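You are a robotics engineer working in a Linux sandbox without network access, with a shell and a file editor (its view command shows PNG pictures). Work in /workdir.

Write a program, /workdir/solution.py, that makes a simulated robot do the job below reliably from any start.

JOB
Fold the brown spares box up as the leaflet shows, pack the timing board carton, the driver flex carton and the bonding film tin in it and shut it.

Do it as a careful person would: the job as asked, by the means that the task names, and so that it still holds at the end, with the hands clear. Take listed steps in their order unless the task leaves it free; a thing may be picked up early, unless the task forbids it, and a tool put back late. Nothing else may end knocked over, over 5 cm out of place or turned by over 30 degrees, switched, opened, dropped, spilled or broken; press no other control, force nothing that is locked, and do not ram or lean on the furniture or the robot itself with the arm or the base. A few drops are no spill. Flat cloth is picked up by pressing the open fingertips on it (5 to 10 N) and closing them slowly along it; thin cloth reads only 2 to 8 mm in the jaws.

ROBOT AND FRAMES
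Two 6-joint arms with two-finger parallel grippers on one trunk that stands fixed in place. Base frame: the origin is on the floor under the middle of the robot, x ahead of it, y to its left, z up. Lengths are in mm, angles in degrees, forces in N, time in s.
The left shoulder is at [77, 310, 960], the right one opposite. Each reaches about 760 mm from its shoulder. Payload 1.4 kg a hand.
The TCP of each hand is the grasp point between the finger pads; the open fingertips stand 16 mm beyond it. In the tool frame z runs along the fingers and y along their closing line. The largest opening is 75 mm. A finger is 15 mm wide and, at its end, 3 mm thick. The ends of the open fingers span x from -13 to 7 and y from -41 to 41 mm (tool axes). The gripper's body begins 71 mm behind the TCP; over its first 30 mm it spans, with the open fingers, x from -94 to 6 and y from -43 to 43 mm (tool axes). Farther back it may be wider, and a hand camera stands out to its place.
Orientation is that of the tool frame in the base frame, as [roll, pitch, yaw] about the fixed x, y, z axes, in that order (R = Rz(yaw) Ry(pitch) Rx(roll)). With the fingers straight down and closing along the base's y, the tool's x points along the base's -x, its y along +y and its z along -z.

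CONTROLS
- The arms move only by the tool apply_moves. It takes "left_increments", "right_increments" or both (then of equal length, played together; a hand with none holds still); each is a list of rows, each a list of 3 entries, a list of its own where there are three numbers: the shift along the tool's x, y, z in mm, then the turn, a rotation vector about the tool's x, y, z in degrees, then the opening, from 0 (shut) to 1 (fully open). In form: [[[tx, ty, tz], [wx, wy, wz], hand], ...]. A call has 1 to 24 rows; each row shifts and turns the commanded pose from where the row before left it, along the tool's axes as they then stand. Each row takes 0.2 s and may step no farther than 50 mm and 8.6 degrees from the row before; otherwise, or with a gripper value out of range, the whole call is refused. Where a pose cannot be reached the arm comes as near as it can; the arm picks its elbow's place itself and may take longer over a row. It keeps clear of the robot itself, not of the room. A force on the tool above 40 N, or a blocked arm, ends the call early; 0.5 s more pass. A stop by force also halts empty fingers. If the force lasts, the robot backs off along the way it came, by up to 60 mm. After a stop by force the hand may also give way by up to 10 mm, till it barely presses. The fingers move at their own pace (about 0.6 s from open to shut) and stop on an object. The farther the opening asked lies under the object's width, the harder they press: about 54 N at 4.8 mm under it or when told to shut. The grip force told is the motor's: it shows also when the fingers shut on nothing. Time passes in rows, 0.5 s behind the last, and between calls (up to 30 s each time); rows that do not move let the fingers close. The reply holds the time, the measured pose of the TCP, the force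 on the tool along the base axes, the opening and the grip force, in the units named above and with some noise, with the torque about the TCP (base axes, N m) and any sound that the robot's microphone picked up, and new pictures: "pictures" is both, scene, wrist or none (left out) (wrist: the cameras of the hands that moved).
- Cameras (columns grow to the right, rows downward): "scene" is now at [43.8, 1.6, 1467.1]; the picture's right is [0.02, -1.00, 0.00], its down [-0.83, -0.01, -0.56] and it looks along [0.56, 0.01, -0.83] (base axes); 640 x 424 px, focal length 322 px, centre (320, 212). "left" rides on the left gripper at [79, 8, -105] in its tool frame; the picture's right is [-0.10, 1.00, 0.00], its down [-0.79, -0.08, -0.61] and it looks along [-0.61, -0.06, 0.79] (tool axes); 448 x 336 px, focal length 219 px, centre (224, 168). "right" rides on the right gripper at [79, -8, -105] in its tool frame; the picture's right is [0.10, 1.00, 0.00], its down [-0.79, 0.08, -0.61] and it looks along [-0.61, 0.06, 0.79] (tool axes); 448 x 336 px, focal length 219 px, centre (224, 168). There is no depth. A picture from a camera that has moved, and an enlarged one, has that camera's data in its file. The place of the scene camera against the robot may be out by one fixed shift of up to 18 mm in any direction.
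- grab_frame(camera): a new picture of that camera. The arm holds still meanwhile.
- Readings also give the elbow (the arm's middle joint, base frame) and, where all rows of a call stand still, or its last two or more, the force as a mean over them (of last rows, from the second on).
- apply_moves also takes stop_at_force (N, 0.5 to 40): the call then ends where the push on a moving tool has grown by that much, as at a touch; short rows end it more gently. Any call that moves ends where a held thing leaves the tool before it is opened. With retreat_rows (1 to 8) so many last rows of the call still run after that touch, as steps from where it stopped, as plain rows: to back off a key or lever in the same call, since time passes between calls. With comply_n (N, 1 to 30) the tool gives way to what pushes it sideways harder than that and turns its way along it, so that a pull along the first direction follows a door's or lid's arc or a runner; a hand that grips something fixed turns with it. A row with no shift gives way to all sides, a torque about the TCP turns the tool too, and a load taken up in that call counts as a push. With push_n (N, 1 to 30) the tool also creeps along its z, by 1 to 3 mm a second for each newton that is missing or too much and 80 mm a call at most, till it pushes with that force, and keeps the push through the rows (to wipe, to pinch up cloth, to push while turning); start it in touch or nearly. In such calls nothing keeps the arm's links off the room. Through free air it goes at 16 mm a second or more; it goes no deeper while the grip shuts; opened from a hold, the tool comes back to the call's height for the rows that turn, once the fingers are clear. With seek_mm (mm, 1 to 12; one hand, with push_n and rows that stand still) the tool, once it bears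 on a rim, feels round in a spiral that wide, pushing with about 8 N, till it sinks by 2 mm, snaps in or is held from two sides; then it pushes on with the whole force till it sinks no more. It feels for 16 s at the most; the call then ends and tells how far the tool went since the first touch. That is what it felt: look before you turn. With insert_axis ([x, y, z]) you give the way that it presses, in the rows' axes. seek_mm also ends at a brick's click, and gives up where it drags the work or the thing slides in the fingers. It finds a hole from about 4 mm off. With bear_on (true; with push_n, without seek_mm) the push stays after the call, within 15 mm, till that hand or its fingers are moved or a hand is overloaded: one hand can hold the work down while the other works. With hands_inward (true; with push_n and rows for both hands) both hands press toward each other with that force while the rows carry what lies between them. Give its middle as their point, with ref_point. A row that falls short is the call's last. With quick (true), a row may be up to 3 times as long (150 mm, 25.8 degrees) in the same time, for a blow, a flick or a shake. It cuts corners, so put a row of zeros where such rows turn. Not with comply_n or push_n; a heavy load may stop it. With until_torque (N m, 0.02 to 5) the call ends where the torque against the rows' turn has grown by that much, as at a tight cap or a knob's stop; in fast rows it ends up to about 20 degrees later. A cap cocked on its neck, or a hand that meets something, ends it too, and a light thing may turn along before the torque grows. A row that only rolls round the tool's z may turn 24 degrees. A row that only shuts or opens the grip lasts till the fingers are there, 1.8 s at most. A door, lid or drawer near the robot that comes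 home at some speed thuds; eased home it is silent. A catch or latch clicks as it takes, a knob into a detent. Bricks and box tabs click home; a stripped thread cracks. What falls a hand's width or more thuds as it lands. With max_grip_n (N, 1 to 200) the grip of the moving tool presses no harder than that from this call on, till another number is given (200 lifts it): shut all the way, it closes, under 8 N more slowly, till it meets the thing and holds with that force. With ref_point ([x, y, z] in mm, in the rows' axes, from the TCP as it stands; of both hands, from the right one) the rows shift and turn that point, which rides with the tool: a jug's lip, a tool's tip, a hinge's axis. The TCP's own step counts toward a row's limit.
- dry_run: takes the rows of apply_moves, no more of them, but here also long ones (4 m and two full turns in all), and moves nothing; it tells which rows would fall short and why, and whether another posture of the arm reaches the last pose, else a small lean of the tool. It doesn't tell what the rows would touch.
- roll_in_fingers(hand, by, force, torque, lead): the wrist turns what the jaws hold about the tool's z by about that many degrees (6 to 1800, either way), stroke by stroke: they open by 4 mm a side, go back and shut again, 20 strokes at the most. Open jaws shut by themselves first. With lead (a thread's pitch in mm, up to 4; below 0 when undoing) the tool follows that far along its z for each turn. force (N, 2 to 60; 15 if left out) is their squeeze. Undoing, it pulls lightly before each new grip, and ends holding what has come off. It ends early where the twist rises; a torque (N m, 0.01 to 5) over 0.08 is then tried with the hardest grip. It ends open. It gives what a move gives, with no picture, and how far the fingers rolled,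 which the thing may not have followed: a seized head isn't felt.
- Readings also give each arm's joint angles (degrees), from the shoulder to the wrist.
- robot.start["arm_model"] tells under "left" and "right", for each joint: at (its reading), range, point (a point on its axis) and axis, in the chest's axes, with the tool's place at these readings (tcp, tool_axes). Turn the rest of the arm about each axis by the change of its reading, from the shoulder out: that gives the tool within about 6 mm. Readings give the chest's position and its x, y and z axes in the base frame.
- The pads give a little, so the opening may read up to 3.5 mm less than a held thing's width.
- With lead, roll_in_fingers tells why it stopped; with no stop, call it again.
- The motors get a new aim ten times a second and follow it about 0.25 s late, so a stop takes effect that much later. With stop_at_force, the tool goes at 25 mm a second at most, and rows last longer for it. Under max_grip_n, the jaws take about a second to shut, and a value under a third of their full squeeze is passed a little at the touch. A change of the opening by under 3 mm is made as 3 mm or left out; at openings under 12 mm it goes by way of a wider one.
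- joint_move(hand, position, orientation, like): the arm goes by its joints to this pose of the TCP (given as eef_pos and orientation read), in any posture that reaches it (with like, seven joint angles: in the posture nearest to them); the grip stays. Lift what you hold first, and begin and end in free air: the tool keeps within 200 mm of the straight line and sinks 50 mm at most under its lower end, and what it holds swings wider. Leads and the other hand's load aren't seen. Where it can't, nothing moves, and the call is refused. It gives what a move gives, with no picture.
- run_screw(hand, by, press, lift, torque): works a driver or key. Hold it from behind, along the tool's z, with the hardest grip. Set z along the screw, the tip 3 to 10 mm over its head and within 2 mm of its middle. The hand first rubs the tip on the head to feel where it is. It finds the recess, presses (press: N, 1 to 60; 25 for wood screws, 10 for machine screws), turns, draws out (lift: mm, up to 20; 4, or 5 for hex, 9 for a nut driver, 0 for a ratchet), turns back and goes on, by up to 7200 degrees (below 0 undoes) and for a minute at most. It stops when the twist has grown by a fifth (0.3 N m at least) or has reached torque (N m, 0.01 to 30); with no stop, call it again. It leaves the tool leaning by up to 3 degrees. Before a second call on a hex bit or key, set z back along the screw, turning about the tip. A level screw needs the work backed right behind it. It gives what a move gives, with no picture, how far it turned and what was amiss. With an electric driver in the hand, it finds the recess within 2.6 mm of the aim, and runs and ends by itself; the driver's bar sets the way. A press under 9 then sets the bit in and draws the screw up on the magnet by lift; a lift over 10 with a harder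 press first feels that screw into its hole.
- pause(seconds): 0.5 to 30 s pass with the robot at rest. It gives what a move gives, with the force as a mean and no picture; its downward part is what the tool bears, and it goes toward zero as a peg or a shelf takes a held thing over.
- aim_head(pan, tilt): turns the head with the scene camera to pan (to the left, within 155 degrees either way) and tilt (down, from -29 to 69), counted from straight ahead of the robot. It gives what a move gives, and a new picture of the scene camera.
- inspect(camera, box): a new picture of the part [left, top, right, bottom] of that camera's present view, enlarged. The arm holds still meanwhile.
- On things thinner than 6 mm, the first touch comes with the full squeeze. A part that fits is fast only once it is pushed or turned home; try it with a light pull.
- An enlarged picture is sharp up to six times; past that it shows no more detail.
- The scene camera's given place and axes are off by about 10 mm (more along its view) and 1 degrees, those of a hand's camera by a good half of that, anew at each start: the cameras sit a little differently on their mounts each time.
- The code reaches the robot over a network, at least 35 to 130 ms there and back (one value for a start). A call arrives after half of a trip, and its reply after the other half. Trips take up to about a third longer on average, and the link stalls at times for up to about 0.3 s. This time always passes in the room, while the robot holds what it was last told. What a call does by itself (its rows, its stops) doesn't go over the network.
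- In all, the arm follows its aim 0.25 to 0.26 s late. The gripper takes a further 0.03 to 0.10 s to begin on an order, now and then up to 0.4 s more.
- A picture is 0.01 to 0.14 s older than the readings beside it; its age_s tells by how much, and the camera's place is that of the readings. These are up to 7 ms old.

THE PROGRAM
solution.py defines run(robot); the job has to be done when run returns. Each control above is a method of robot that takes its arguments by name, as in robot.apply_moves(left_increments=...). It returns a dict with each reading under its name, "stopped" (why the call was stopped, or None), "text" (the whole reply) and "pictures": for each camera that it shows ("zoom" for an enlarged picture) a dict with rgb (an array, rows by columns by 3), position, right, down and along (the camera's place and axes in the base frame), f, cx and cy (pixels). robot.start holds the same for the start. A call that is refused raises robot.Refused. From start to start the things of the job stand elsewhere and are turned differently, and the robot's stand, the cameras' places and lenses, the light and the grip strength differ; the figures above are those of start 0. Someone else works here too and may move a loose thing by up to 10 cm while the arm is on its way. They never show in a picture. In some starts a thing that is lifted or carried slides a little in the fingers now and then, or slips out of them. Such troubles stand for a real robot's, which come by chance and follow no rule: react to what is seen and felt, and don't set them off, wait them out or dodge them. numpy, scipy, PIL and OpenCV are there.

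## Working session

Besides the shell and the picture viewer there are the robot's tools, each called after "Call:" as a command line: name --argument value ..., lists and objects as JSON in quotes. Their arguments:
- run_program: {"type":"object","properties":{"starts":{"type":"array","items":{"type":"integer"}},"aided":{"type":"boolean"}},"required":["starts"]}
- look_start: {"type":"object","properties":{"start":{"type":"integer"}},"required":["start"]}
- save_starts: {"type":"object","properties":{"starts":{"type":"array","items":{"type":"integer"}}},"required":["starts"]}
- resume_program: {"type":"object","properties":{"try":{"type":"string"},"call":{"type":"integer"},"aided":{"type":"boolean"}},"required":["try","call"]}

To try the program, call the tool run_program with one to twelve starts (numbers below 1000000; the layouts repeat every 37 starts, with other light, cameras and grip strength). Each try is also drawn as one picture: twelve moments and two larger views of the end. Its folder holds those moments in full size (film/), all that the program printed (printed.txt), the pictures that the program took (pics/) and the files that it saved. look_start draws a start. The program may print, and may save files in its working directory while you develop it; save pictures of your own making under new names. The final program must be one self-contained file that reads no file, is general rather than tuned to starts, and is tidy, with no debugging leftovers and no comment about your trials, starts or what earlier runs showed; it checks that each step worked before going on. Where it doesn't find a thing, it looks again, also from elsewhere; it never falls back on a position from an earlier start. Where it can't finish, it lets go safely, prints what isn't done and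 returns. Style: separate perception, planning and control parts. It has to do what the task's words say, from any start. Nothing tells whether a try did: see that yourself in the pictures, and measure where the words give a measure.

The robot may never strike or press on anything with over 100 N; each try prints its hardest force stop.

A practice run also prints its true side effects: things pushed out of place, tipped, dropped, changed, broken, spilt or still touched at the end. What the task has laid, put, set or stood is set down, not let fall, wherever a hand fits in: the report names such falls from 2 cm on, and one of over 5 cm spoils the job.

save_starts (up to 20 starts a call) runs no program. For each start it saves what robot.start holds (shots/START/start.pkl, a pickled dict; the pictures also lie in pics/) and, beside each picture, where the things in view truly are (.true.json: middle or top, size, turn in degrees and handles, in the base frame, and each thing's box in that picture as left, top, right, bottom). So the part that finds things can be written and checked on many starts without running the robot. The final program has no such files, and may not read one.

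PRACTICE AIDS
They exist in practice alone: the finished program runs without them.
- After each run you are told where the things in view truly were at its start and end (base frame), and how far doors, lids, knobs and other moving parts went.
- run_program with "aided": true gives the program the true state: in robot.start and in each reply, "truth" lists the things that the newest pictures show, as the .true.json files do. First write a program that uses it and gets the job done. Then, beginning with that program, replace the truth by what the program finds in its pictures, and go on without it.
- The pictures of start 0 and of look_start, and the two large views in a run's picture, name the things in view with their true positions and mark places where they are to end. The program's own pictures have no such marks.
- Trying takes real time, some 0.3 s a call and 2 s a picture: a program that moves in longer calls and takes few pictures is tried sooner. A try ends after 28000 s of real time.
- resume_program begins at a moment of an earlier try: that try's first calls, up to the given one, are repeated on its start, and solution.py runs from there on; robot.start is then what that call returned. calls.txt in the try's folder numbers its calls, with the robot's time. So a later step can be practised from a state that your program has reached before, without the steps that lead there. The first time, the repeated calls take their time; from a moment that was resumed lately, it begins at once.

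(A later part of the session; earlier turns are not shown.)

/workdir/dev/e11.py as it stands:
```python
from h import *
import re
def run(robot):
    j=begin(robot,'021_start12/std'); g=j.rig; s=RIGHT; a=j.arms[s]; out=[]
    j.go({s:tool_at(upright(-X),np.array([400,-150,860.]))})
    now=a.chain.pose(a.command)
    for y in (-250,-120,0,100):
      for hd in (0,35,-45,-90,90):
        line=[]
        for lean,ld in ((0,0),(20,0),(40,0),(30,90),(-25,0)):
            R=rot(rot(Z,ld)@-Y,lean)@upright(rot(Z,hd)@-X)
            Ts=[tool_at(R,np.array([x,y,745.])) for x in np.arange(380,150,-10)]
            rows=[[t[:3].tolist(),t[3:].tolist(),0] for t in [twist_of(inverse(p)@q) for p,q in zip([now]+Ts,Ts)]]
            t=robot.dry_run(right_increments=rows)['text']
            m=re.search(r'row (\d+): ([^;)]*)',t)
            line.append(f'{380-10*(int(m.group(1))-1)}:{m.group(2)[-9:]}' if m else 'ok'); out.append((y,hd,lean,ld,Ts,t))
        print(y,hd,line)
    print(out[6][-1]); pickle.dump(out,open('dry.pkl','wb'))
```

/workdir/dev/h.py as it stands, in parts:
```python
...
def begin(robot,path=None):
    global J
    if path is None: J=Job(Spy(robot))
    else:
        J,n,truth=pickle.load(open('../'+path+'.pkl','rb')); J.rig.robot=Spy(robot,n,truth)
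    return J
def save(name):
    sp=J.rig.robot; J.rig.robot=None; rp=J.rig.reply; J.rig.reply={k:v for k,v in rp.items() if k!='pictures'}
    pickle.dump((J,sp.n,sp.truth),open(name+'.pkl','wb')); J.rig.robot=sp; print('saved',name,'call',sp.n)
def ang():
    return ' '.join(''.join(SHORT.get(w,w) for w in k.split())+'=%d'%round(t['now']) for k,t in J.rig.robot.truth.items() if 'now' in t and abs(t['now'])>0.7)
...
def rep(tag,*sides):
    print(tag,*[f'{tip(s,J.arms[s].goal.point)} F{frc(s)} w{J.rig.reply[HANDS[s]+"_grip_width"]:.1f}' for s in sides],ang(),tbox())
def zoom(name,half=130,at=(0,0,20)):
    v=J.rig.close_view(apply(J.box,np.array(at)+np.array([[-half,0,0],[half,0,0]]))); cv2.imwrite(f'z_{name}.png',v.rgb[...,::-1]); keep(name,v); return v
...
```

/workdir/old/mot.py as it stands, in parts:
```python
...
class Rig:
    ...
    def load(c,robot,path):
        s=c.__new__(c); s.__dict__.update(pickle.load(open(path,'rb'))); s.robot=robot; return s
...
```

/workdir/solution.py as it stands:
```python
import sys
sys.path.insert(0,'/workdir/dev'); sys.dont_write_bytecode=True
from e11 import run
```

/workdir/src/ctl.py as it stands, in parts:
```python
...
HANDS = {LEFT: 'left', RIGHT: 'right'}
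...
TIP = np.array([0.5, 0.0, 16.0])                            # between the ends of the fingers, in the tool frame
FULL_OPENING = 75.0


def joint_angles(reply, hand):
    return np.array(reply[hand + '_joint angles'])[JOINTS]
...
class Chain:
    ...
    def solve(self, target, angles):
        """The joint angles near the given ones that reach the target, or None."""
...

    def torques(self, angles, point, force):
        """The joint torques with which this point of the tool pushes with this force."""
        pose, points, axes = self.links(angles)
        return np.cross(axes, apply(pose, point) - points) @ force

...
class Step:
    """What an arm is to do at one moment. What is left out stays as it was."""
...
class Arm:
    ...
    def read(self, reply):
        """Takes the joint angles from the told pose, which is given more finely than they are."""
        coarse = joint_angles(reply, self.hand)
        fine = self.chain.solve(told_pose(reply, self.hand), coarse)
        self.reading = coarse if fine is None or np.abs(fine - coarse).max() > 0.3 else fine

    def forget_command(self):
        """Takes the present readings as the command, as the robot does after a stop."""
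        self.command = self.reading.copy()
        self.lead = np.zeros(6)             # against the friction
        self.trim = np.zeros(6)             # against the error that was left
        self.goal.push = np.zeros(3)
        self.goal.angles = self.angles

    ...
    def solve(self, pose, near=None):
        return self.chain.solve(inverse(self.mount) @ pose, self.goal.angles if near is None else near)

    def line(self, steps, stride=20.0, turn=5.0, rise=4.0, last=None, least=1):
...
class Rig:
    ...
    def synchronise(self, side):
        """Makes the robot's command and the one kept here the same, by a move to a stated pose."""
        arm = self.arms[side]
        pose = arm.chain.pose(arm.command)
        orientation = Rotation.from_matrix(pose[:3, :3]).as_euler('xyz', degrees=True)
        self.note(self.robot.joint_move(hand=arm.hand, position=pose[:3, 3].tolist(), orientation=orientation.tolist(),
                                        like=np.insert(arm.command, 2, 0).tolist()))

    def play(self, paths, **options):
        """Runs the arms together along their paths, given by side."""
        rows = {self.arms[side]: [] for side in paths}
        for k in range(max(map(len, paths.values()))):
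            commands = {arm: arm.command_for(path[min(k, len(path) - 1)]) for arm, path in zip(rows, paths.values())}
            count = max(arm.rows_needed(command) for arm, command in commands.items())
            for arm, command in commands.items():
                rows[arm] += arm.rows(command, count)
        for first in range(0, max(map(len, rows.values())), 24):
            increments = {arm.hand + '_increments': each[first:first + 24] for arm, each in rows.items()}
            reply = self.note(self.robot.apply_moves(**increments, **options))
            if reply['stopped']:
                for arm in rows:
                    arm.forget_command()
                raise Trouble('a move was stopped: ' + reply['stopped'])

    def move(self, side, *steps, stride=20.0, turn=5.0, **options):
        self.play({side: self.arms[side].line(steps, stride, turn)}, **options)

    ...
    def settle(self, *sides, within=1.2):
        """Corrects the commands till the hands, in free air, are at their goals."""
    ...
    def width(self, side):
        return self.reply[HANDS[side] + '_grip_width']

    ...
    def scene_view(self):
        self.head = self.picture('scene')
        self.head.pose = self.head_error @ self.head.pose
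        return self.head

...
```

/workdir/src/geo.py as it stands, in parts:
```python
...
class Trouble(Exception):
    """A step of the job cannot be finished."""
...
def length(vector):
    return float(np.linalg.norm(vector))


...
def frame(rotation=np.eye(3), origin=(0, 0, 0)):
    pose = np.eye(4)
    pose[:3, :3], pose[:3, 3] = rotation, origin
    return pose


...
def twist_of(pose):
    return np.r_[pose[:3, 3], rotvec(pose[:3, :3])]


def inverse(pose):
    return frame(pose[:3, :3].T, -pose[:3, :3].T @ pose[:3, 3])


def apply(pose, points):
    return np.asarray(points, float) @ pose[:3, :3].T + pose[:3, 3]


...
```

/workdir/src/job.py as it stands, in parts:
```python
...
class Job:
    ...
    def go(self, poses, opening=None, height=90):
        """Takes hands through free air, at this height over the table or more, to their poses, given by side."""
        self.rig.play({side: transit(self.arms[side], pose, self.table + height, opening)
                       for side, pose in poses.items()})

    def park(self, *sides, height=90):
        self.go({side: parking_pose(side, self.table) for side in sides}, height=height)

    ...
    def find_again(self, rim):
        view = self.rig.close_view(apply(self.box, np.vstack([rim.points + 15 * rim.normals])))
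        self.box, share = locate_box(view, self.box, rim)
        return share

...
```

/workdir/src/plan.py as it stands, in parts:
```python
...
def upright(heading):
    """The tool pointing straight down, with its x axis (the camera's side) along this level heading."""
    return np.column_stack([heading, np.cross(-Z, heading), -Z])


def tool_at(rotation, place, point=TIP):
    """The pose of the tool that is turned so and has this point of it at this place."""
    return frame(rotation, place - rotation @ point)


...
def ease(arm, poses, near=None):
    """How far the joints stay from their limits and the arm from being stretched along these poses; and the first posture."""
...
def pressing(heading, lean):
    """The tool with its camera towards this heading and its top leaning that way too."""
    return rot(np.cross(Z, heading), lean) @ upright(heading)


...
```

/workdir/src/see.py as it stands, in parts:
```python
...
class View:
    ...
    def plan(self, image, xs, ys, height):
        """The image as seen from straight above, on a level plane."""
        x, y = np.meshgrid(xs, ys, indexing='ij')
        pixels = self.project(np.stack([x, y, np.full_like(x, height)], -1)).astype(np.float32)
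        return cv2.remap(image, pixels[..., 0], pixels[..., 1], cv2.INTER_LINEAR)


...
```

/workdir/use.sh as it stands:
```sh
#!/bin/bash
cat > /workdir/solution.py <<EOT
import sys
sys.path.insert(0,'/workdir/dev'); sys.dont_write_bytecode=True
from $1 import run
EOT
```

```bash
cd /workdir; python3 - <<'EOF'
import re
p='src/ctl.py'; s=open(p).read()
s=s.replace('''FULL_OPENING = 75.0
''','''FULL_OPENING = 75.0
TRUNK_CORNER = np.array([168.0, 845.0])                     # x and z of the upper front edge of the robot's stand
HAND_BALLS = [([79, 0, -105], 38), ([-44, 0, -120], 62)]    # round the camera and the gripper's body
''')
s=s.replace('''    def torques(self, angles, point, force):''','''    def clear_of_trunk(self, angles):
        pose = self.pose(angles)
        return all(length(np.maximum(apply(pose, centre)[::2] - TRUNK_CORNER, 0)) > radius
                   for centre, radius in HAND_BALLS)

    def torques(self, angles, point, force):''')
s=s.replace('''        return self.chain.solve(inverse(self.mount) @ pose, self.goal.angles if near is None else near)
''','''        angles = self.chain.solve(inverse(self.mount) @ pose, self.goal.angles if near is None else near)
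        return angles if angles is not None and self.chain.clear_of_trunk(angles) else None
''')
s=s.replace('''            if reply['stopped']:
                for arm in rows:
                    arm.forget_command()
                raise Trouble('a move was stopped: ' + reply['stopped'])
''','''            if reply['stopped'] or 'out of reach' in reply['text']:
                for side in paths:
                    self.arms[side].forget_command()
                    if not reply['stopped']:
                        self.synchronise(side)
                raise Trouble('a move was stopped: ' + (reply['stopped'] or 'out of reach'))
''')
open(p,'w').write(s)
p='src/plan.py'; s=open(p).read()
s+='''

def crease_frame(name, along):
    """A frame on the table under this place of a panel's crease: x towards the panel's free edge, z up."""
    panel = PANELS[name]
    outward = np.cross(Z, panel.axis)
    return frame(np.column_stack([outward, -panel.axis, Z]), panel.crease * [1, 1, 0] + along * np.abs(panel.axis))


def straddle(crease, facing, inset, tilt, width, lift=0.0, push=0.0, opening=None):
    """The jaws across a crease, the inner fingertip inset on the card, their top tilted inward."""
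    point = TIP - facing * Y * (width / 2 + 1.5)
    rotation = rot(Y, -tilt) @ upright(facing * Y)
    return Step(crease @ tool_at(rotation, np.array([-inset, 0, CARD + lift]), point),
                width if opening is None else opening, -Z * push, point)
'''
open(p,'w').write(s)
EOF
cat > dev/e12.py <<'EOF'
from h import *
def fold(j,name,along,L,d=24,last=19,T=48):
    g=j.rig; C=j.box@crease_frame(name,along)
    opts=[]
    for s in (LEFT,RIGHT):
        for f in (1,-1):
            m,q=ease(j.arms[s],[straddle(C,f,d,t,w).pose for t,w in ((-3,75),(26,62),(T,45),(T,20))]); opts.append((m,s,f))
    print(opts); m,s,f=max(opts)
    S=lambda *a,**k: straddle(C,f,d,*a,**k)
    j.go({s:S(-3,75,lift=20).pose},75); g.move(s,S(-3,75,lift=5)); g.settle(s); rep('hover',s)
    g.move(s,S(-3,75,push=21)); rep('press',s)
    w=d+L-1.5
    g.move(s,S(-3,w,push=21,opening=w-14),max_grip_n=13); rep('squeeze',s)
    w=g.width(s)
    g.move(s,S(26,w-5,push=21,opening=w-18),turn=4); rep('tilt',s)
    g.move(s,S(20,75,push=15),S(-2,75,push=18),turn=6); rep('open',s)
    g.move(s,S(-2,w-2,push=21,opening=w-12)); rep('sq2',s)
    for t,dw in ((26,9),(T,20)):
        g.move(s,S(t,w-dw,push=21,opening=w-dw-7),turn=4); rep('tilt',s)
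    for ww in (32,last):
        g.move(s,S(T,ww,push=21),stride=3); rep('close',s)
    zoom(f'{name[0]}{name[1]}')
    g.move(s,S(T,55,push=12),stride=6); rep('open',s)
    g.move(s,S(T-15,60,lift=10),S(15,60,lift=60)); rep('off',s)
    return s
def run(robot):
    j=begin(robot,'021_start12/std'); g=j.rig
    j.park(LEFT,RIGHT); g.scene_view(); print(j.find_again(BLANK_RIM))
    for side in (LEFT,RIGHT):
        s=fold(j,('side',side),0,45.2); j.park(s); g.scene_view(); print(j.find_again(SPINE_RIM),ang())
    save('sides')
EOF
./use.sh e12
```

```text
(no output)
```

Call:
resume_program --try "021_start12" --call 62 --aided true

```text
start 12: the program crashed; ended at 100 s after 3 calls; force stops 0; side effects: none; picture: runs/027_start12/film.png
truly, at the start (base frame, mm): brown spares box middle [407.0, 56.0, 741.0], turned -94.0 degrees; timing board carton middle [461.0, 271.0, 749.0], turned -92.0 degrees; brown spares box inside top [408.0, 56.0, 743.0], turned -94.0 degrees; driver flex carton middle [341.0, -255.0, 749.0], turned -70.0 degrees; bonding film tin middle [511.0, -257.0, 749.0], turned -98.0 degrees; brown spares box front wall middle [315.0, 63.0, 741.0], turned to -0.0 degrees (shut 90.0, open 0.0); brown spares box wall top middle [289.0, 65.0, 741.0], turned to -0.0 degrees (shut 90.0, open 0.0); brown spares box inner wall middle [264.0, 66.0, 741.0], turned to 0.0 degrees (shut 90.0, open 0.0); brown spares box left front ear middle [321.0, 172.0, 741.0], turned to -0.0 degrees (shut 90.0, open 0.0); brown spares box left side middle [415.0, 165.0, 741.0], turned to 0.0 degrees (shut 90.0, open 0.0); brown spares box right front ear middle [304.0, -46.0, 741.0], turned to -0.0 degrees (shut 90.0, open 0.0); brown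 spares box right side middle [398.0, -53.0, 741.0], turned to 0.0 degrees (shut 90.0, open 0.0); brown spares box back wall middle [498.0, 49.0, 741.0], turned to -0.0 degrees (shut 90.0, open 0.0); brown spares box left back ear middle [506.0, 158.0, 741.0], turned to 0.0 degrees (shut 90.0, open 0.0); brown spares box right back ear middle [489.0, -60.0, 741.0], turned to 0.0 degrees (shut 90.0, open 0.0); brown spares box lid middle [584.0, 43.0, 741.0], turned to 0.0 degrees (shut 90.0, open 0.0)
truly, at the end (base frame, mm): brown spares box middle [394.0, 22.0, 742.0], turned -92.0 degrees; timing board carton middle [461.0, 271.0, 749.0], turned -92.0 degrees; brown spares box inside top [396.0, 22.0, 743.0], turned -92.0 degrees; driver flex carton middle [341.0, -255.0, 749.0], turned -70.0 degrees; bonding film tin middle [511.0, -257.0, 749.0], turned -98.0 degrees; brown spares box left front ear middle [304.0, 134.0, 742.0], turned to -0.0 degrees (shut 90.0, open 0.0); brown spares box left side middle [398.0, 131.0, 742.0], turned to 0.2 degrees (shut 90.0, open 0.0); brown spares box right front ear middle [296.0, -83.0, 742.0], turned to -0.0 degrees (shut 90.0, open 0.0); brown spares box right side middle [390.0, -87.0, 742.0], turned to 0.2 degrees (shut 90.0, open 0.0)
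truly, parts that move: brown spares box front wall turns from 90 (shut) to 0 (open) degrees: -0 at the start, -0 to -0 on the way, -0 at the end; brown spares box wall top turns from 90 (shut) to 0 (open) degrees: -0 at the start, -0 to -0 on the way, -0 at the end; brown spares box inner wall turns from 90 (shut) to 0 (open) degrees: 0 at the start, 0 to 0 on the way, 0 at the end; brown spares box left front ear turns from 90 (shut) to 0 (open) degrees: -0 at the start, -0 to -0 on the way, -0 at the end; brown spares box left side turns from 90 (shut) to 0 (open) degrees: 0 at the start, 0 to 0.2 on the way, 0.2 at the end; brown spares box right front ear turns from 90 (shut) to 0 (open) degrees: -0 at the start, -0 to -0 on the way, -0 at the end; brown spares box right side turns from 90 (shut) to 0 (open) degrees: 0 at the start, 0 to 0.2 on the way, 0.2 at the end; brown spares box back wall turns from 90 (shut) to 0 (open) degrees: -0 at the start, -0 to -0 on the way, -0 at the end
0.9373297002724795
[(-inf, -1, 1), (-inf, -1, -1), (-inf, 1, 1), (-inf, 1, -1)]
Traceback (most recent call last):
  File "/workdir/dev/e12.py", line 30, in run
    s=fold(j,('side',side),0,45.2); j.park(s); g.scene_view(); print(j.find_again(SPINE_RIM),ang())
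  File "/workdir/dev/e12.py", line 10, in fold
    j.go({s:S(-3,75,lift=20).pose},75); g.move(s,S(-3,75,lift=5)); g.settle(s); rep('hover',s)
    ~~~~^^^^^^^^^^^^^^^^^^^^^^^^^^^^^^
  File "/workdir/src/job.py", line 25, in go
    self.rig.play({side: transit(self.arms[side], pose, self.table + height, opening)
                         ~~~~~~~^^^^^^^^^^^^^^^^^^^^^^^^^^^^^^^^^^^^^^^^^^^^^^^^^^^^^
  File "/workdir/src/plan.py", line 69, in transit
    raise Trouble(f'the {arm.hand} hand cannot reach {pose[:3, 3].round()}')
geo.Trouble: the right hand cannot reach [414. 127. 786.]
```

```bash
cd /workdir; cat > dev/t11.py <<'EOF'
import sys,pickle; sys.path.insert(0,'/workdir/dev')
from h import *
j,n,t=pickle.load(open('runs/021_start12/std.pkl','rb'))
for a in j.arms.values(): print(a.offsets,twist_of(a.mount))
def info(arm,poses):
    out=[];near=arm.chain.zero
    for p in poses:
        q=arm.solve(p,near)
        if q is None: out.append('  --  '); continue
        near=q; m=np.r_[np.minimum(q-arm.chain.low,arm.chain.high-q),q[2]-30]; k=m.argmin(); out.append(f'J{k}:{m[k]:3.0f}')
    return ' '.join(out)
for name in (('side',LEFT),):
  for xc in (330,370,408):
    for yc,yaw in ((25,-93),(0,-90),(-60,-90),(0,-120)):
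      B=frame(rot(Z,yaw),[xc,yc,j.table]); C=B@crease_frame(name,0)
      print(xc,yc,yaw,end=' | ')
      for s,f in ((RIGHT,1),(RIGHT,-1),(LEFT,1),(LEFT,-1)):
        print(info(j.arms[s],[straddle(C,f,24,t,w).pose for t,w in ((-3,75),(26,62),(38,45),(48,20))]),end=' | ')
      print()
EOF
python3 dev/t11.py
```

```text
[ 0.5 -0.2 -0.6 -1.3 -0.2  2.2] [24.1 14.2  3.8  0.3 -0.8 -0.2]
[-0.1 -0.7 -0.3  2.7  1.6  1.3] [31.1  0.7  3.3 -0.3 -0.5 -0. ]
330 25 -93 | J6:  8 J5: 63 J4: 63 J4: 55 | J5:  5 J5:  2 J5:  2 J5:  4 | J3: 57 J3: 28 J3: 12   --   |   --     --     --     --   | 
330 0 -90 | J6: 25 J5: 68 J4: 60 J4: 52 |   --     --     --     --   | J3: 57 J3: 23 J3:  5   --   |   --     --   J5:  1   --   | 
330 -60 -90 | J3: 37 J2: 64 J2: 54 J2: 47 |   --     --     --     --   | J3: 52 J3: 11   --     --   |   --     --   J3:  0   --   | 
330 0 -120 | J6: 23 J5: 42 J5: 42 J5: 41 | J5: 25 J5: 25 J5: 26 J5: 26 | J3: 46 J3: 33 J3: 22 J3: 10 |   --     --     --     --   | 
370 25 -93 |   --   J6: 54 J4: 61 J4: 53 | J5:  1   --     --     --   | J3: 52 J3: 23 J3:  6   --   |   --     --     --     --   | 
370 0 -90 | J6:  5 J6: 59 J4: 59 J4: 50 |   --     --     --     --   | J3: 52 J3: 18   --     --   |   --     --     --     --   | 
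370 -60 -90 | J3: 32 J4: 67 J4: 56 J4: 46 |   --     --     --     --   | J3: 47 J3:  3   --     --   |   --     --     --     --   | 
370 0 -120 | J6: -7 J5: 45 J5: 45 J5: 44 | J6: 15 J5: 21 J5: 21 J5: 22 | J3: 39 J3: 29 J3: 19 J3:  5 |   --     --     --     --   | 
408 25 -93 |   --   J6: 42 J6: 58 J4: 51 |   --     --     --     --   | J3: 47 J3: 18   --     --   |   --     --     --     --   | 
408 0 -90 |   --   J6: 47 J4: 57 J4: 48 |   --     --     --     --   | J3: 46 J3: 11   --     --   |   --     --     --     --   | 
408 -60 -90 | J6: 21 J6: 60 J4: 55 J4: 45 |   --     --     --     --   | J3: 41   --     --     --   |   --     --     --     --   | 
408 0 -120 |   --   J5: 48 J5: 48 J5: 46 |   --   J5: 18 J5: 18 J5: 19 | J3: 31 J3: 23 J6: 11   --   |   --     --     --     --   | 
```

```bash
cd /workdir; python3 - <<'EOF'
p='src/plan.py'; s=open(p).read()
i=s.index('def straddle')
s=s[:i]+'''def straddle(crease, facing, lean, inset, tilt, width, lift=0.0, push=0.0, opening=None):
    """The jaws across a crease, the inner fingertip inset on the card, their top tilted inward."""
    point = TIP - facing * Y * (width / 2 + 1.5) + X * 6 * np.sign(lean)
    rotation = rot(Y, -tilt) @ pressing(facing * Y, lean)
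    return Step(crease @ tool_at(rotation, np.array([-inset, 0, CARD + lift]), point),
                width if opening is None else opening, -Z * push, point)
'''
open(p,'w').write(s)
EOF
cat > dev/t11.py <<'EOF'
import sys,pickle; sys.path.insert(0,'/workdir/dev')
from h import *
j,n,t=pickle.load(open('runs/021_start12/std.pkl','rb'))
def best(B,name,along,d,seq):
    C=B@crease_frame(name,along); o=[]
    for s in (LEFT,RIGHT):
        for f in (1,-1):
            for lean in (0,20,-20):
                m,q=ease(j.arms[s],[straddle(C,f,lean,d,t,w).pose for t,w in seq],j.arms[s].chain.zero); o.append((min(m,15)-abs(lean)/10,m,s,f,lean))
    _,m,s,f,lean=max(o)
    return '     --     ' if m<0 else f'{m:3.0f} {HANDS[s][0]} {f:2d} {lean:3d}'
full=((-3,75),(26,62),(38,45),(48,20)); half=full[:2]
print('sideL sideR inner(lift) wingL wingR flap')
for yaw in (-90,-60,-45,0):
  for xc in (300,340,380,420):
    B=frame(rot(Z,yaw),[xc+25,7,j.table])
    print(yaw,xc,*[best(B,*a) for a in ((('side',LEFT),0,24,full),(('side',RIGHT),0,24,full),('top',0,20,half),(('wing',LEFT),185,26,full),(('wing',RIGHT),185,26,full),('flap',0,26,full))],sep=' | ')
EOF
time python3 dev/t11.py
```

```text
sideL sideR inner(lift) wingL wingR flap
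-90 | 300 |  23 r  1   0 |  18 l -1   0 |      --      |      --      |      --      |      --     
-90 | 340 |  37 r  1  20 |  33 l -1  20 |  48 l -1  20 |      --      |      --      |      --     
-90 | 380 |  25 r  1  20 |  20 l -1  20 |  21 r  1   0 |      --      |      --      |      --     
-90 | 420 |   6 r  1  20 |      --      |  13 r  1   0 |      --      |      --      |      --     
-60 | 300 |      --      |  24 l  1   0 |   4 l -1 -20 |      --      |   9 l  1 -20 |  35 l  1  20
-60 | 340 |  27 r  1   0 |  38 r -1  20 |  31 r  1  20 |      --      |      --      |   9 l  1  20
-60 | 380 |  45 r  1  20 |  38 r -1  20 |  27 l -1   0 |      --      |      --      |      --     
-60 | 420 |  44 r  1  20 |  38 r -1  20 |  15 r -1   0 |      --      |      --      |      --     
-45 | 300 |      --      |  30 r -1   0 |  30 r -1 -20 |      --      |  15 l  1   0 |  29 l  1   0
-45 | 340 |  35 r  1   0 |  31 r -1   0 |  24 r -1 -20 |      --      |   1 l  1 -20 |  45 l  1  20
-45 | 380 |  23 r  1   0 |  25 r -1   0 |  20 l -1   0 |      --      |      --      |  25 l  1  20
-45 | 420 |  38 r  1  20 |  43 r -1  20 |  14 r  1   0 |      --      |      --      |      --     
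0 | 300 |      --      |  27 r -1   0 |  31 r -1   0 |      --      |  21 l  1   0 |  25 l  1   0
0 | 340 |  11 r  1  20 |  40 r -1  20 |  27 r -1   0 |  15 l  1 -20 |  28 l  1   0 |  21 l  1   0
0 | 380 |      --      |  21 r -1  20 |  22 r -1   0 |   7 l  1 -20 |  34 l  1   0 |  16 l  1   0
0 | 420 |      --      |   3 l -1 -20 |  15 r -1   0 |      --      |  21 l  1   0 |  38 l  1  20
real	0m16.709s
user	0m16.033s
sys	0m0.110s
```

```bash
cd /workdir; python3 - <<'EOF'
p='dev/e12.py'; s=open(p).read()
s=s.replace('''            m,q=ease(j.arms[s],[straddle(C,f,d,t,w).pose for t,w in ((-3,75),(26,62),(T,45),(T,20))]); opts.append((m,s,f))
    print(opts); m,s,f=max(opts)
    S=lambda *a,**k: straddle(C,f,d,*a,**k)''','''          for lean in (0,20,-20):
            m,q=ease(j.arms[s],[straddle(C,f,lean,d,t,w).pose for t,w in ((-3,75),(26,62),(T,45),(T,20))]); opts.append((min(m,15)-abs(lean)/10,s,f,lean))
    m,s,f,lean=max(opts); print(max(opts))
    S=lambda *a,**k: straddle(C,f,lean,d,*a,**k)''')
s=s.replace("j.go({s:S(-3,75,lift=20).pose},75)","j.go({s:S(-3,75,lift=20).pose},75,height=65)")
open(p,'w').write(s)
EOF
```

```text
(no output)
```

Call:
resume_program --try "021_start12" --call 62 --aided true

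```text
start 12: the program crashed; ended at 109 s after 9 calls; force stops 1, the hardest at 40 N; side effects: none; picture: runs/028_start12/film.png
truly, at the start (base frame, mm): brown spares box middle [407.0, 56.0, 741.0], turned -94.0 degrees; timing board carton middle [461.0, 271.0, 749.0], turned -92.0 degrees; brown spares box inside top [408.0, 56.0, 743.0], turned -94.0 degrees; driver flex carton middle [341.0, -255.0, 749.0], turned -70.0 degrees; bonding film tin middle [511.0, -257.0, 749.0], turned -98.0 degrees; brown spares box front wall middle [315.0, 63.0, 741.0], turned to -0.0 degrees (shut 90.0, open 0.0); brown spares box wall top middle [289.0, 65.0, 741.0], turned to -0.0 degrees (shut 90.0, open 0.0); brown spares box inner wall middle [264.0, 66.0, 741.0], turned to 0.0 degrees (shut 90.0, open 0.0); brown spares box left front ear middle [321.0, 172.0, 741.0], turned to -0.0 degrees (shut 90.0, open 0.0); brown spares box left side middle [415.0, 165.0, 741.0], turned to 0.0 degrees (shut 90.0, open 0.0); brown spares box right front ear middle [304.0, -46.0, 741.0], turned to -0.0 degrees (shut 90.0, open 0.0); brown spares box right side middle [398.0, -53.0, 741.0], turned to 0.0 degrees (shut 90.0, open 0.0); brown spares box back wall middle [498.0, 49.0, 741.0], turned to -0.0 degrees (shut 90.0, open 0.0); brown spares box left back ear middle [506.0, 158.0, 741.0], turned to 0.0 degrees (shut 90.0, open 0.0); brown spares box right back ear middle [489.0, -60.0, 741.0], turned to 0.0 degrees (shut 90.0, open 0.0); brown spares box lid middle [584.0, 43.0, 741.0], turned to 0.0 degrees (shut 90.0, open 0.0)
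truly, at the end (base frame, mm): brown spares box middle [395.0, 22.0, 741.0], turned -92.0 degrees; timing board carton middle [461.0, 271.0, 749.0], turned -92.0 degrees; brown spares box inside top [396.0, 22.0, 743.0], turned -92.0 degrees; driver flex carton middle [341.0, -255.0, 749.0], turned -70.0 degrees; bonding film tin middle [511.0, -257.0, 749.0], turned -98.0 degrees; brown spares box left side middle [399.0, 131.0, 742.0], turned to 0.5 degrees (shut 90.0, open 0.0); brown spares box left front ear middle [305.0, 135.0, 742.0], turned to -0.0 degrees (shut 90.0, open 0.0); brown spares box left back ear middle [490.0, 127.0, 742.0], turned to 0.2 degrees (shut 90.0, open 0.0); brown spares box front wall middle [303.0, 26.0, 742.0], turned to 0.0 degrees (shut 90.0, open 0.0); brown spares box back wall middle [486.0, 19.0, 742.0], turned to 0.0 degrees (shut 90.0, open 0.0); brown spares box wall top middle [277.0, 27.0, 742.0], turned to -0.0 degrees (shut 90.0, open 0.0); brown spares box inner wall middle [252.0, 27.0, 742.0], turned to -0.0 degrees (shut 90.0, open 0.0); brown spares box left lid wing middle [579.0, 114.0, 742.0], turned to 0.1 degrees (shut 90.0, open 0.0); brown spares box lid middle [573.0, 15.0, 742.0], turned to -0.0 degrees (shut 90.0, open 0.0); brown spares box right side middle [391.0, -87.0, 742.0], turned to 0.2 degrees (shut 90.0, open 0.0); brown spares box right front ear middle [296.0, -83.0, 742.0], turned to -0.0 degrees (shut 90.0, open 0.0)
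truly, parts that move: brown spares box front wall turns from 90 (shut) to 0 (open) degrees: -0 at the start, -0 to -0 on the way, 0 at the end; brown spares box wall top turns from 90 (shut) to 0 (open) degrees: -0 at the start, -0 to -0 on the way, -0 at the end; brown spares box inner wall turns from 90 (shut) to 0 (open) degrees: 0 at the start, 0 to 0 on the way, -0 at the end; brown spares box left front ear turns from 90 (shut) to 0 (open) degrees: -0 at the start, -0 to -0 on the way, -0 at the end; brown spares box left side turns from 90 (shut) to 0 (open) degrees: 0 at the start, 0 to 0.5 on the way, 0.5 at the end; brown spares box right front ear turns from 90 (shut) to 0 (open) degrees: -0 at the start, -0 to -0 on the way, -0 at the end; brown spares box right side turns from 90 (shut) to 0 (open) degrees: 0 at the start, 0 to 0.2 on the way, 0.2 at the end; brown spares box back wall turns from 90 (shut) to 0 (open) degrees: -0 at the start, -0 to -0 on the way, 0 at the end
0.9373297002724795
(np.float64(10.376947200769195), -1, 1, 20)
hover [-61.9   0.1   6.9] F[-1.   1.2  0.9] w75.0  [394.  22. 742. -92.   0.]
press [-66.1  -6.6   1.8] F[ -3.2   0.8 -26.8] w74.7  [394.  22. 741. -92.   0.]
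  !! 71 stopped in row 1 (left hand): the force on the tool passed its limit at 40 N (the readings are from after the stop); the commanded pose is now the measured one []
Traceback (most recent call last):
  File "/workdir/dev/e12.py", line 31, in run
    s=fold(j,('side',side),0,45.2); j.park(s); g.scene_view(); print(j.find_again(SPINE_RIM),ang())
  File "/workdir/dev/e12.py", line 14, in fold
    g.move(s,S(-3,w,push=21,opening=w-14),max_grip_n=13); rep('squeeze',s)
    ~~~~~~^^^^^^^^^^^^^^^^^^^^^^^^^^^^^^^^^^^^^^^^^^^^^^
  File "/workdir/src/ctl.py", line 278, in move
    self.play({side: self.arms[side].line(steps, stride, turn)}, **options)
    ~~~~~~~~~^^^^^^^^^^^^^^^^^^^^^^^^^^^^^^^^^^^^^^^^^^^^^^^^^^^^^^^^^^^^^^
  File "/workdir/src/ctl.py", line 275, in play
    raise Trouble('a move was stopped: ' + (reply['stopped'] or 'out of reach'))
geo.Trouble: a move was stopped: stopped in row 1 (left hand): the force on the tool passed its limit at 40 N (the readings are from after the stop); the commanded pose is now the measured one
```

```bash
cd /workdir; tail -n 8 runs/028_start12/log.txt; tail -n 22 runs/028_start12/text.txt | grep -v right_ | cut -c1-300; tail -n 2 runs/028_start12/calls.txt | cut -c1-600
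```

```text
68 apply_moves t=105.2 rows=1 
    left q[ 27.   33.3 115.1  14.1  95.2  22.6] strain[-0.2 -0.8 -0.5 -0.5 -0.3  0.3] F[-1.4  0.5  0.5] w75.0
69 apply_moves t=106.0 rows=1 
    left q[ 27.   33.3 114.8  14.1  95.3  22.7] strain[-0.2 -0.9 -0.4 -0.5 -0.4  0.2] F[1.2 0.9 0.9] w75.0
70 apply_moves t=107.8 rows=6 
    left q[ 27.2  34.1 115.6  15.4  96.3  22.4] strain[-0.3  6.8  3.8  4.5  3.5 -1.6] F[  1.    3.2 -26.8] w74.7
71 apply_moves t=108.8 rows=1 
    left q[ 27.5  33.9 115.   14.5  95.6  22.8] strain[ 0.5  7.2  2.9  6.6  4.9 -1.3] F[-0.8 -0.3 -1.6] w70.2
left_eef_pos: [392.1, 126.2, 757.5]
left_orientation: [-178.6, 17.4, 176.3]
left_contact_force: [0.8, 0.3, 1.6]
left_moment: [0.03, -0.02, 0.01]
left_grip_width: 70.2
left_grip_force: 0.1
left_joint angles: [27.5, 33.9, 0.0, 115.0, 14.5, 95.6, 22.8]
left_elbow: [208.0, 222.8, 1179.0]
left joints allow a turn about the tool's z of: [150.0, -90.0]
chest position: [-0.0, 0.1, 959.9]
chest axes: [[1.0, 0.0, 0.0], [0.0, 1.0, 0.0], [0.0, 0.0, 1.0]]
head pan, tilt: [-6.8, 61.0]
stops so far: 1, the hardest at 40 N
stopped in row 1 (left hand): the force on the tool passed its limit at 40 N (the readings are from after the stop); the commanded pose is now the measured on
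70 107.8 s apply_moves
71 108.8 s apply_moves
```

```bash
cd /workdir; for r in 018 019 020 022 023; do echo == $r; cat runs/${r}_start12/solution.py | tail -1; head -c 1500 runs/${r}_start12/printed.txt | cut -c1-220; done; ls runs/019_start12 runs/022_start12
```

```text
== 018
from e9 import run
0.6535911332363471
0.5594027368786838
saved cal call 56
[-2.2 -3.  -1.3]
above [-58.5  -3.9   8.2] F[ 0.   1.8 -1.4] w75.0  [407.  56. 741. -94.   0.]
[-3.9 -0.1 -1.5]
28 [-67.7  -5.7  -0.4] F[ -0.2   0.8 -31.2] w75.0  [407.  56. 741. -94.   0.]
  !! 64 stopped in row 1 (left hand): the force on the tool passed its limit at 40 N (the readings are from after the stop); the commanded pose is now the measured one ['stopped in row 1 (left hand): the force on the too
Traceback (most recent call last):
  File "/workdir/dev/e9.py", line 15, in run
    g.move(s,Step(opening=62),max_grip_n=13); rep('sq',s)
    ~~~~~~^^^^^^^^^^^^^^^^^^^^^^^^^^^^^^^^^^
  File "/workdir/src/ctl.py", line 264, in move
    self.play({side: self.arms[side].line(steps, stride, turn)}, **options)
    ~~~~~~~~~^^^^^^^^^^^^^^^^^^^^^^^^^^^^^^^^^^^^^^^^^^^^^^^^^^^^^^^^^^^^^^
  File "/workdir/src/ctl.py", line 261, in play
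    raise Trouble('a move was stopped: ' + reply['stopped'])
geo.Trouble: a move was stopped: stopped in row 1 (left hand): the force on the tool passed its limit at 40 N (the readings are from after the stop); the commanded pose is now the measured one
== 019
from e11 import run
== 020
from e10 import run
[-2.  -1.8 -1. ]
[-3.4 -0.9 -2.8] [-0.3 -0.2 -0.4  0.2  0.  -0.2]
[-1.  -0.5 -0. ] [ 0.  -0.1  0.1 -0.2  0.3 -0.3]
[ 2.6  0.3 -0.5] [ 0.1 -0.1  0.2  0.3 -0.3 -0.3]
21 [-71.2   3.8   3.1] F[ -0.3   0.9 -24.8] w75.0  [407.  56. 741. -94.   0.]
sq [-69.9   3.7   3.1] F[ -0.6   0.8 -24.8] w67.5  [407.  58. 741. -94.   0.]
8 [-65.    3.    3.5] F[  1.4   0.1 -24.7] w66.6 Lside=15 [407.  58. 741. -94.   0.]
16 [-66.    2.8   3.6] F[  1.6   0.9 -22.4] w65.1 Lside=28 [407.  58. 741. -94.   0.]
up [-68.    1.8   4.1] F[  0.1  -0.4 -20.6] w59.1 Lside=42 [407.  57. 741. -94.   0.]
saved up call 66
(60, 58) [-68.3   1.3   3.2] F[  1.4   1.  -15.4] w57.3 Lside=18 [407.  57. 741. -94.   0.]
(80, 50) [-69.3   1.5   3.5] F[  2.4   1.1 -13.4] w50.1 Lside=18 [407.  58. 741. -94.   0.]
(100, 40) [-69.8   1.8   3.5] F[  1.5   2.1 -15.1] w38.4 Lside=18 [407.  59. 741. -94.   0.]
Traceback (most recent call last):
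  File "/workdir/dev/e10.py", line 19, in run
    g.move(s,x,turn=3,max_grip_n=20); rep((th,round(w)),s)
    ~~~~~~^^^^^^^^^^^^^^^^^^^^^^^^^^
  File "/workdir/src/ctl.py", line 273, in move
    self.play({side: self.arms[side].line(steps, stride, turn)}, **options)
                     ~~~~~~~~~~~~~~~~~~~~^^^^^^^^^^^^^^^^^^^^^
  File "/workdir/src/ctl.py", line 167, in line
== 022
from e10 import run
('press', 5) [-3.92 -1.75 -1.35] 176.7 [ 2.2 -1.5 -6.1] [ 0.03 -0.01  0.07] [394.  22. 741. -92.   0.]
10 [ 1.89 -0.87 -1.48] -173.1 [ 0.6 -0.3 -3.4] [ 0.13  0.03 -0.05] [394.  22. 741. -92.   0.]
20 [ 8.2   1.17 -0.94] -163.1 [-3.2  1.9 -4.2] [ 0.18  0.07 -0.11] [394.  22. 741. -92.   0.]
0 [-2.41 -0.49 -1.37] 177.9 [ 0.9 -0.5 -2.8] [0.06 0.02 0.05] [394.  22. 741. -93.   0.]
('y', -40) [ -2.04 -40.82  -1.76] 177.1 [ 3.4 -4.3 -4.5] [ 0.12 -0.04  0.02] [394. -13. 741. -93.   0.]
('y', 0) [ 0.5   2.42 -1.45] 177.3 [-2.7  3.7 -3.2] [-0.15  0.01  0.03] [394.  25. 741. -93.   0.]
('press', 15) [ 1.37  3.1  -0.76] 177.4 [ -1.1  -0.2 -15.5] [ 0.02 -0.04  0.21] [394.  25. 741. -93.   0.]
10 [-2.48  1.65 -0.58] -174.8 [  1.6  -1.6 -11.3] [-0.39 -0.09 -0.15] [394.  25. 741. -93.   0.]
20 [-8.76  0.08 -0.61] -165.1 [  0.8  -0.2 -14.3] [-0.49 -0.22 -0.12] [394.  25. 741. -93.   0.]
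0 [-1.27  2.1  -0.06] -179.9 [ -0.7  -1.4 -17.2] [-0.36 -0.06  0.3 ] [394.  25. 741. -93.   0.]
('y', -40) [ -2.45 -44.02  -0.26] 177.1 [  2.3  -7.4 -15.2] [ 0.63 -0.01 -0.05] [395. -19. 741. -95.   0.]
('y', 0) [2.49 5.79 0.17] 177.1 [ -1.8   6.7 -13.6] [-0.43  0.02  0.03] [397.  29. 741. -95.   0.]
('press', 8) [2.85 5.83 0.96] 177.2 [-1.3 -1.4 -8.7] [-0.3   0.01 -0.07] [397.  29. 741. -95.   0.]
10 [-4.46  6.73  0.89] -173.3 [  3.2  -4.5 -11.3] [-0.45 -0.03 -0.09] [397.  29. 741. -95.   0.]
20 [-10.53   6.2    1.52] -164.1 [  3.4  -2.7 -12.1] [-0.41 -0.13 -0.08] [397.  29. 741. -95.   0.]
0 [1.93 5.1  0.95
== 023
from e10 import run
0.9400544959128065 [400.9  10.1 749.7] -71.52082287932171 [386.   7. 742. -71.   0.]
0.04904632152588556 [397.4   5.4 749.7] -86.04155056253322 [383.  -8. 742. -74.   0.]
  !! 71 stopped in row 13 (right hand): the force on the tool passed its limit at 42 N (the readings are from after the stop); the commanded pose is now the measured one ['stopped in row 13 (right hand): the force on the
Traceback (most recent call last):
  File "/workdir/dev/e10.py", line 5, in run
    j.drag(frame(rot(Z,yaw),[395,0,j.table])); j.park(LEFT,RIGHT); print(j.find_again(BLANK_RIM),j.box[:3,3],yaw_of(j.box),tbox())
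    ~~~~~~^^^^^^^^^^^^^^^^^^^^^^^^^^^^^^^^^^^
  File "/workdir/src/job.py", line 77, in drag
    self.go({side: shift(Z * 35) @ poses[0] for side, poses in stroke.items()}, 0)
    ~~~~~~~^^^^^^^^^^^^^^^^^^^^^^^^^^^^^^^^^^^^^^^^^^^^^^^^^^^^^^^^^^^^^^^^^^^^^^^
  File "/workdir/src/job.py", line 41, in go
    self.rig.play(paths)
    ~~~~~~~~~~~~~^^^^^^^
  File "/workdir/src/ctl.py", line 272, in play
    raise Trouble('a move was stopped: ' + reply['stopped'])
geo.Trouble: a move was stopped: stopped in row 13 (right hand): the force on the tool passed its limi
runs/019_start12:
calls.txt
d.txt
film
film.png
printed.txt
solution.py

runs/022_start12:
calls.txt
film
film.png
pics
printed.txt
solution.py
```

```bash
cd /workdir; python3 - <<'EOF'
p='dev/e12.py'; s=open(p).read()
a=s.index("    g.move(s,S(-3,75,push=21))"); b=s.index("    zoom(")
s=s[:a]+'''    g.move(s,S(-3,75,lift=-3),S(-3,75,push=15),stride=4); rep('press',s)
    w=d+L-1.5
    g.move(s,S(-3,w,push=15,opening=w-14),max_grip_n=6); rep('squeeze',s)
    w=g.width(s); P=18
    g.move(s,S(-3,w,push=P,opening=w-14)); rep('more',s)
    g.move(s,S(10,w-1,push=P,opening=w-18),turn=4,max_grip_n=11); rep('tilt',s)
    g.move(s,S(26,w-5,push=P,opening=w-18),turn=4); rep('tilt',s)
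    g.move(s,S(20,75,push=13),S(-2,75,push=15),turn=6); rep('open',s)
    g.move(s,S(-2,w-2,push=15,opening=w-12),max_grip_n=6); rep('sq2',s)
    for t,dw in ((26,9),(T,20)):
        g.move(s,S(t,w-dw,push=P,opening=w-dw-7),turn=4,max_grip_n=12); rep('tilt',s)
    for ww in (32,last):
        g.move(s,S(T,ww,push=P),stride=3); rep('close',s)
'''+s[b:]
open(p,'w').write(s)
EOF
```

```text
(no output)
```

Call:
resume_program --try "021_start12" --call 62 --aided true

```text
start 12: the program crashed; ended at 151 s after 35 calls; force stops 0; side effects: spares is still touched; picture: runs/029_start12/film.png
truly, at the start (base frame, mm): brown spares box middle [407.0, 56.0, 741.0], turned -94.0 degrees; timing board carton middle [461.0, 271.0, 749.0], turned -92.0 degrees; brown spares box inside top [408.0, 56.0, 743.0], turned -94.0 degrees; driver flex carton middle [341.0, -255.0, 749.0], turned -70.0 degrees; bonding film tin middle [511.0, -257.0, 749.0], turned -98.0 degrees; brown spares box front wall middle [315.0, 63.0, 741.0], turned to -0.0 degrees (shut 90.0, open 0.0); brown spares box wall top middle [289.0, 65.0, 741.0], turned to -0.0 degrees (shut 90.0, open 0.0); brown spares box inner wall middle [264.0, 66.0, 741.0], turned to 0.0 degrees (shut 90.0, open 0.0); brown spares box left front ear middle [321.0, 172.0, 741.0], turned to -0.0 degrees (shut 90.0, open 0.0); brown spares box left side middle [415.0, 165.0, 741.0], turned to 0.0 degrees (shut 90.0, open 0.0); brown spares box right front ear middle [304.0, -46.0, 741.0], turned to -0.0 degrees (shut 90.0, open 0.0); brown spares box right side middle [398.0, -53.0, 741.0], turned to 0.0 degrees (shut 90.0, open 0.0); brown spares box back wall middle [498.0, 49.0,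 741.0], turned to -0.0 degrees (shut 90.0, open 0.0); brown spares box left back ear middle [506.0, 158.0, 741.0], turned to 0.0 degrees (shut 90.0, open 0.0); brown spares box right back ear middle [489.0, -60.0, 741.0], turned to 0.0 degrees (shut 90.0, open 0.0); brown spares box lid middle [584.0, 43.0, 741.0], turned to 0.0 degrees (shut 90.0, open 0.0)
truly, at the end (base frame, mm): brown spares box middle [393.0, 10.0, 741.0], turned -91.0 degrees; timing board carton middle [461.0, 271.0, 749.0], turned -92.0 degrees; brown spares box inside top [395.0, 10.0, 743.0], turned -91.0 degrees; driver flex carton middle [341.0, -255.0, 749.0], turned -70.0 degrees; bonding film tin middle [511.0, -257.0, 749.0], turned -98.0 degrees; brown spares box right side middle [391.0, -100.0, 743.0], turned to 2.9 degrees (shut 90.0, open 0.0); brown spares box right back ear middle [482.0, -101.0, 743.0], turned to 0.3 degrees (shut 90.0, open 0.0); brown spares box right front ear middle [297.0, -98.0, 743.0], turned to 0.0 degrees (shut 90.0, open 0.0); brown spares box front wall middle [302.0, 11.0, 742.0], turned to 0.0 degrees (shut 90.0, open 0.0); brown spares box back wall middle [485.0, 8.0, 742.0], turned to 0.0 degrees (shut 90.0, open 0.0); brown spares box wall top middle [276.0, 12.0, 742.0], turned to -0.0 degrees (shut 90.0, open 0.0); brown spares box inner wall middle [250.0, 12.0, 742.0], turned to -0.0 degrees (shut 90.0, open 0.0); brown spares box right lid wing middle [573.0, -93.0, 742.0], turned to 0.0 degrees (shut 90.0, open 0.0); brown spares box left side middle [396.0, 116.0, 753.0], turned to 30.4 degrees (shut 90.0, open 0.0); brown spares box lid middle [572.0, 6.0, 742.0], turned to -0.0 degrees (shut 90.0, open 0.0); brown spares box left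 back ear middle [487.0, 114.0, 753.0], turned to 0.6 degrees (shut 90.0, open 0.0)
truly, parts that move: brown spares box front wall turns from 90 (shut) to 0 (open) degrees: -0 at the start, -0 to 0.2 on the way, 0 at the end; brown spares box wall top turns from 90 (shut) to 0 (open) degrees: -0 at the start, -0 to -0 on the way, -0 at the end; brown spares box inner wall turns from 90 (shut) to 0 (open) degrees: 0 at the start, 0 to 0 on the way, -0 at the end; brown spares box left front ear turns from 90 (shut) to 0 (open) degrees: -0 at the start, -0 to -0 on the way, 0 at the end; brown spares box left side turns from 90 (shut) to 0 (open) degrees: 0 at the start, 0 to 61 on the way, 30.4 at the end; brown spares box right front ear turns from 90 (shut) to 0 (open) degrees: -0 at the start, -0 to -0 on the way, 0 at the end; brown spares box right side turns from 90 (shut) to 0 (open) degrees: 0 at the start, 0 to 2.9 on the way, 2.9 at the end; brown spares box back wall turns from 90 (shut) to 0 (open) degrees: -0 at the start, -0 to 0.2 on the way, 0 at the end
15 [394.  25. 741. -92.   0.]
tilt [-75.7  -1.4   1.2] F[  1.6   1.3 -18.5] w50.4 Lside=47 [394.  25. 741. -92.   0.]
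tilt [-84.6  -3.9   1.8] F[  5.9   1.  -17.3] w40.5 Lside=60 [394.  21. 741. -92.   0.]
close [-88.9  -4.3   7.3] F[  5.9   0.5 -19.4] w40.5 Lside=60 [394.  21. 741. -92.   0.]
close [-92.6  -5.   13.2] F[  7.4   0.2 -20.2] w40.5 Lside=61 [393.  21. 741. -92.   0.]
open [-85.7  -3.9   2.5] F[-0.4 -1.6 -8.7] w54.6 Lside=30 [393.  20. 741. -92.   0.]
off [-63.7   1.8  63.2] F[-0.7 -1.2  0.5] w60.3 Lside=30 [394.  15. 741. -91.   0.]
0.8660287081339713 Lside=30
(13.0, -1, -1, 20)
hover [62.5  0.7  8.4] F[ 1.8  1.  -1.1] w75.0 Lside=30 [394.  15. 741. -91.   0.]
press [63.8 -0.8  2.2] F[  1.4  -0.9 -11.6] w74.7 Lside=30 [394.  15. 741. -91.   0.]
squeeze [65.5 -0.4  1.7] F[  0.9   0.6 -10.8] w64.2 Lside=30 [394.  14. 741. -91.   0.]
more [67.9  0.   2.4] F[ -2.5  -0.6 -16.6] w64.2 Lside=30 [394.  14. 741. -91.   0.]
tilt [66.3  0.4  1.7] F[  0.2  -0.9 -14.5] w53.1 Lside=30 [393.  13. 741. -91.   0.]
tilt [65.9  1.4  0.3] F[ -2.5  -1.4 -13.5] w46.2 Lside=30 [393.  12. 741. -91.   0.]
open [71.6 -1.1  1.9] F[  1.5   1.6 -16. ] w74.7 Lside=30 [393.  12. 741. -91.   0.]
sq2 [72.9 -0.4  1.8] F[ -1.4   0.7 -13.1] w60.9 Lside=30 Rside=2 [393.  11. 741. -91.   0.]
  !! 97 stopped in row 7 (left hand): the arm was blocked (hand on something outside); the commanded pose is now the measured one []
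Traceback (most recent call last):
  File "/workdir/dev/e12.py", line 33, in run
    s=fold(j,('side',side),0,45.2); j.park(s); g.scene_view(); print(j.find_again(SPINE_RIM),ang())
  File "/workdir/dev/e12.py", line 22, in fold
    g.move(s,S(t,w-dw,push=P,opening=w-dw-7),turn=4,max_grip_n=12); rep('tilt',s)
    ~~~~~~^^^^^^^^^^^^^^^^^^^^^^^^^^^^^^^^^^^^^^^^^^^^^^^^^^^^^^^^
  File "/workdir/src/ctl.py", line 278, in move
    self.play({side: self.arms[side].line(steps, stride, turn)}, **options)
    ~~~~~~~~~^^^^^^^^^^^^^^^^^^^^^^^^^^^^^^^^^^^^^^^^^^^^^^^^^^^^^^^^^^^^^^
  File "/workdir/src/ctl.py", line 275, in play
    raise Trouble('a move was stopped: ' + (reply['stopped'] or 'out of reach'))
geo.Trouble: a move was stopped: stopped in row 7 (left hand): the arm was blocked (hand on something outside); the commanded pose is now the measured one
```

```bash
cd /workdir; head -n 12 runs/029_start12/printed.txt | cut -c1-200; grep -A1 -E "^(7[0-9]|8[0-2]) " runs/029_start12/log.txt | grep -v '^--' | paste - - | cut -c1-200; ls runs/029_start12
```

```text
0.9373297002724795
(np.float64(10.376907358967856), -1, 1, 20)
hover [-62.    0.4   8.2] F[-1.5  0.2  0.9] w75.0  [394.  22. 742. -92.   0.]
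press [-62.5  -0.4   2.4] F[-4.6 -2.1 -8.3] w74.7  [394.  22. 742. -92.   0.]
squeeze [-64.1  -0.9   2. ] F[  0.4   0.1 -15.4] w65.4  [394.  25. 741. -92.   0.]
more [-66.7   0.2   2.5] F[  1.    2.1 -21.1] w65.4  [394.  25. 741. -92.   0.]
tilt [-67.3   0.3   2.2] F[  1.    1.5 -20.8] w62.4 Lside=18 [394.  25. 741. -92.   0.]
tilt [-70.7  -1.1   1.4] F[  1.9  -0.5 -18.9] w54.6 Lside=40 [394.  25. 741. -92.   0.]
open [-75.5   0.5   2.2] F[  0.2  -0.7 -14.4] w75.0 Lside=15 [394.  24. 741. -92.   0.]
sq2 [-72.6   0.9   2.3] F[  0.6   1.4 -18.4] w54.0 Lside=15 [394.  25. 741. -92.   0.]
tilt [-75.7  -1.4   1.2] F[  1.6   1.3 -18.5] w50.4 Lside=47 [394.  25. 741. -92.   0.]
tilt [-84.6  -3.9   1.8] F[  5.9   1.  -17.3] w40.5 Lside=60 [394.  21. 741. -92.   0.]
70 apply_moves t=107.8 rows=6 	    left q[ 27.4  33.9 115.4  13.5  96.4  22.3] strain[-0.7  3.2  2.3  5.4  2.  -0.9] F[-1.9  4.7 -8.3] w74.7
71 apply_moves t=109.2 rows=1 	    left q[ 27.9  34.3 114.7  14.3  96.7  22.5] strain[-0.1  4.4  2.2  4.8  2.6 -0.5] F[  0.1  -0.4 -15.4] w65.4
72 apply_moves t=110.0 rows=1 	    left q[ 27.8  34.5 114.6  14.7  96.8  22.4] strain[ 0.2  5.6  2.7  5.5  3.  -0.5] F[  2.   -1.1 -21.1] w65.4
73 apply_moves t=111.9 rows=4 Lside=18	    left q[ 33.3  38.2 105.6  26.5 108.5  25. ] strain[ 0.5  5.7  2.6  2.7 -0.4  0.6] F[  1.4  -1.1 -20.8] w62.4
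74 apply_moves t=113.5 rows=5 Lside=40	    left q[ 39.6  47.1  91.2  43.5 122.4  30.4] strain[ 0.5  5.5  1.8 -2.4 -5.4  1.8] F[ -0.6  -1.9 -18.9] w54.6
75 apply_moves t=115.3 rows=6 Lside=15	    left q[ 27.1  33.7 115.2  15.2  98.8  21.7] strain[ 0.1  3.7  2.6  3.4  0.1 -1. ] F[ -0.7  -0.2 -14.4] w75.0
76 apply_moves t=117.0 rows=1 Lside=15	    left q[ 28.2  34.7 113.4  16.7  98.8  22.8] strain[ 0.5  5.1  2.6  3.2  1.1 -0.2] F[  1.4  -0.7 -18.4] w54.0
77 apply_moves t=119.2 rows=8 Lside=47	    left q[ 39.8  47.5  91.   43.9 123.4  30.5] strain[ 0.6  5.5  1.6 -2.7 -6.5  2. ] F[  1.2  -1.7 -18.5] w50.4
78 apply_moves t=121.0 rows=6 Lside=60	    left q[ 45.6  69.2  60.1  77.3 138.1  43.1] strain[  1.4   4.6   0.7 -12.8 -10.3   3.2] F[  0.7  -5.9 -17.3] w40.5
79 apply_moves t=122.2 rows=3 Lside=60	    left q[ 45.7  70.3  58.2  79.  138.2  43.5] strain[  1.7   5.1   0.4 -14.1 -11.7   3.5] F[  0.2  -5.9 -19.4] w40.5
80 apply_moves t=123.4 rows=3 Lside=61	    left q[ 45.9  71.9  55.8  81.3 138.3  43.9] strain[  1.9   5.2   0.5 -16.  -12.5   3.8] F[ -0.2  -7.4 -20.2] w40.5
82 apply_moves t=124.8 rows=3 Lside=30	    left q[ 45.6  67.9  61.6  76.8 139.2  41.2] strain[  0.4   1.    1.1 -10.   -7.9   2.6] F[-1.6  0.5 -8.7] w54.6
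calls.txt
film
film.png
log.txt
pics
printed.txt
solution.py
text.txt
v_side-1.pkl
z_side-1.png
```

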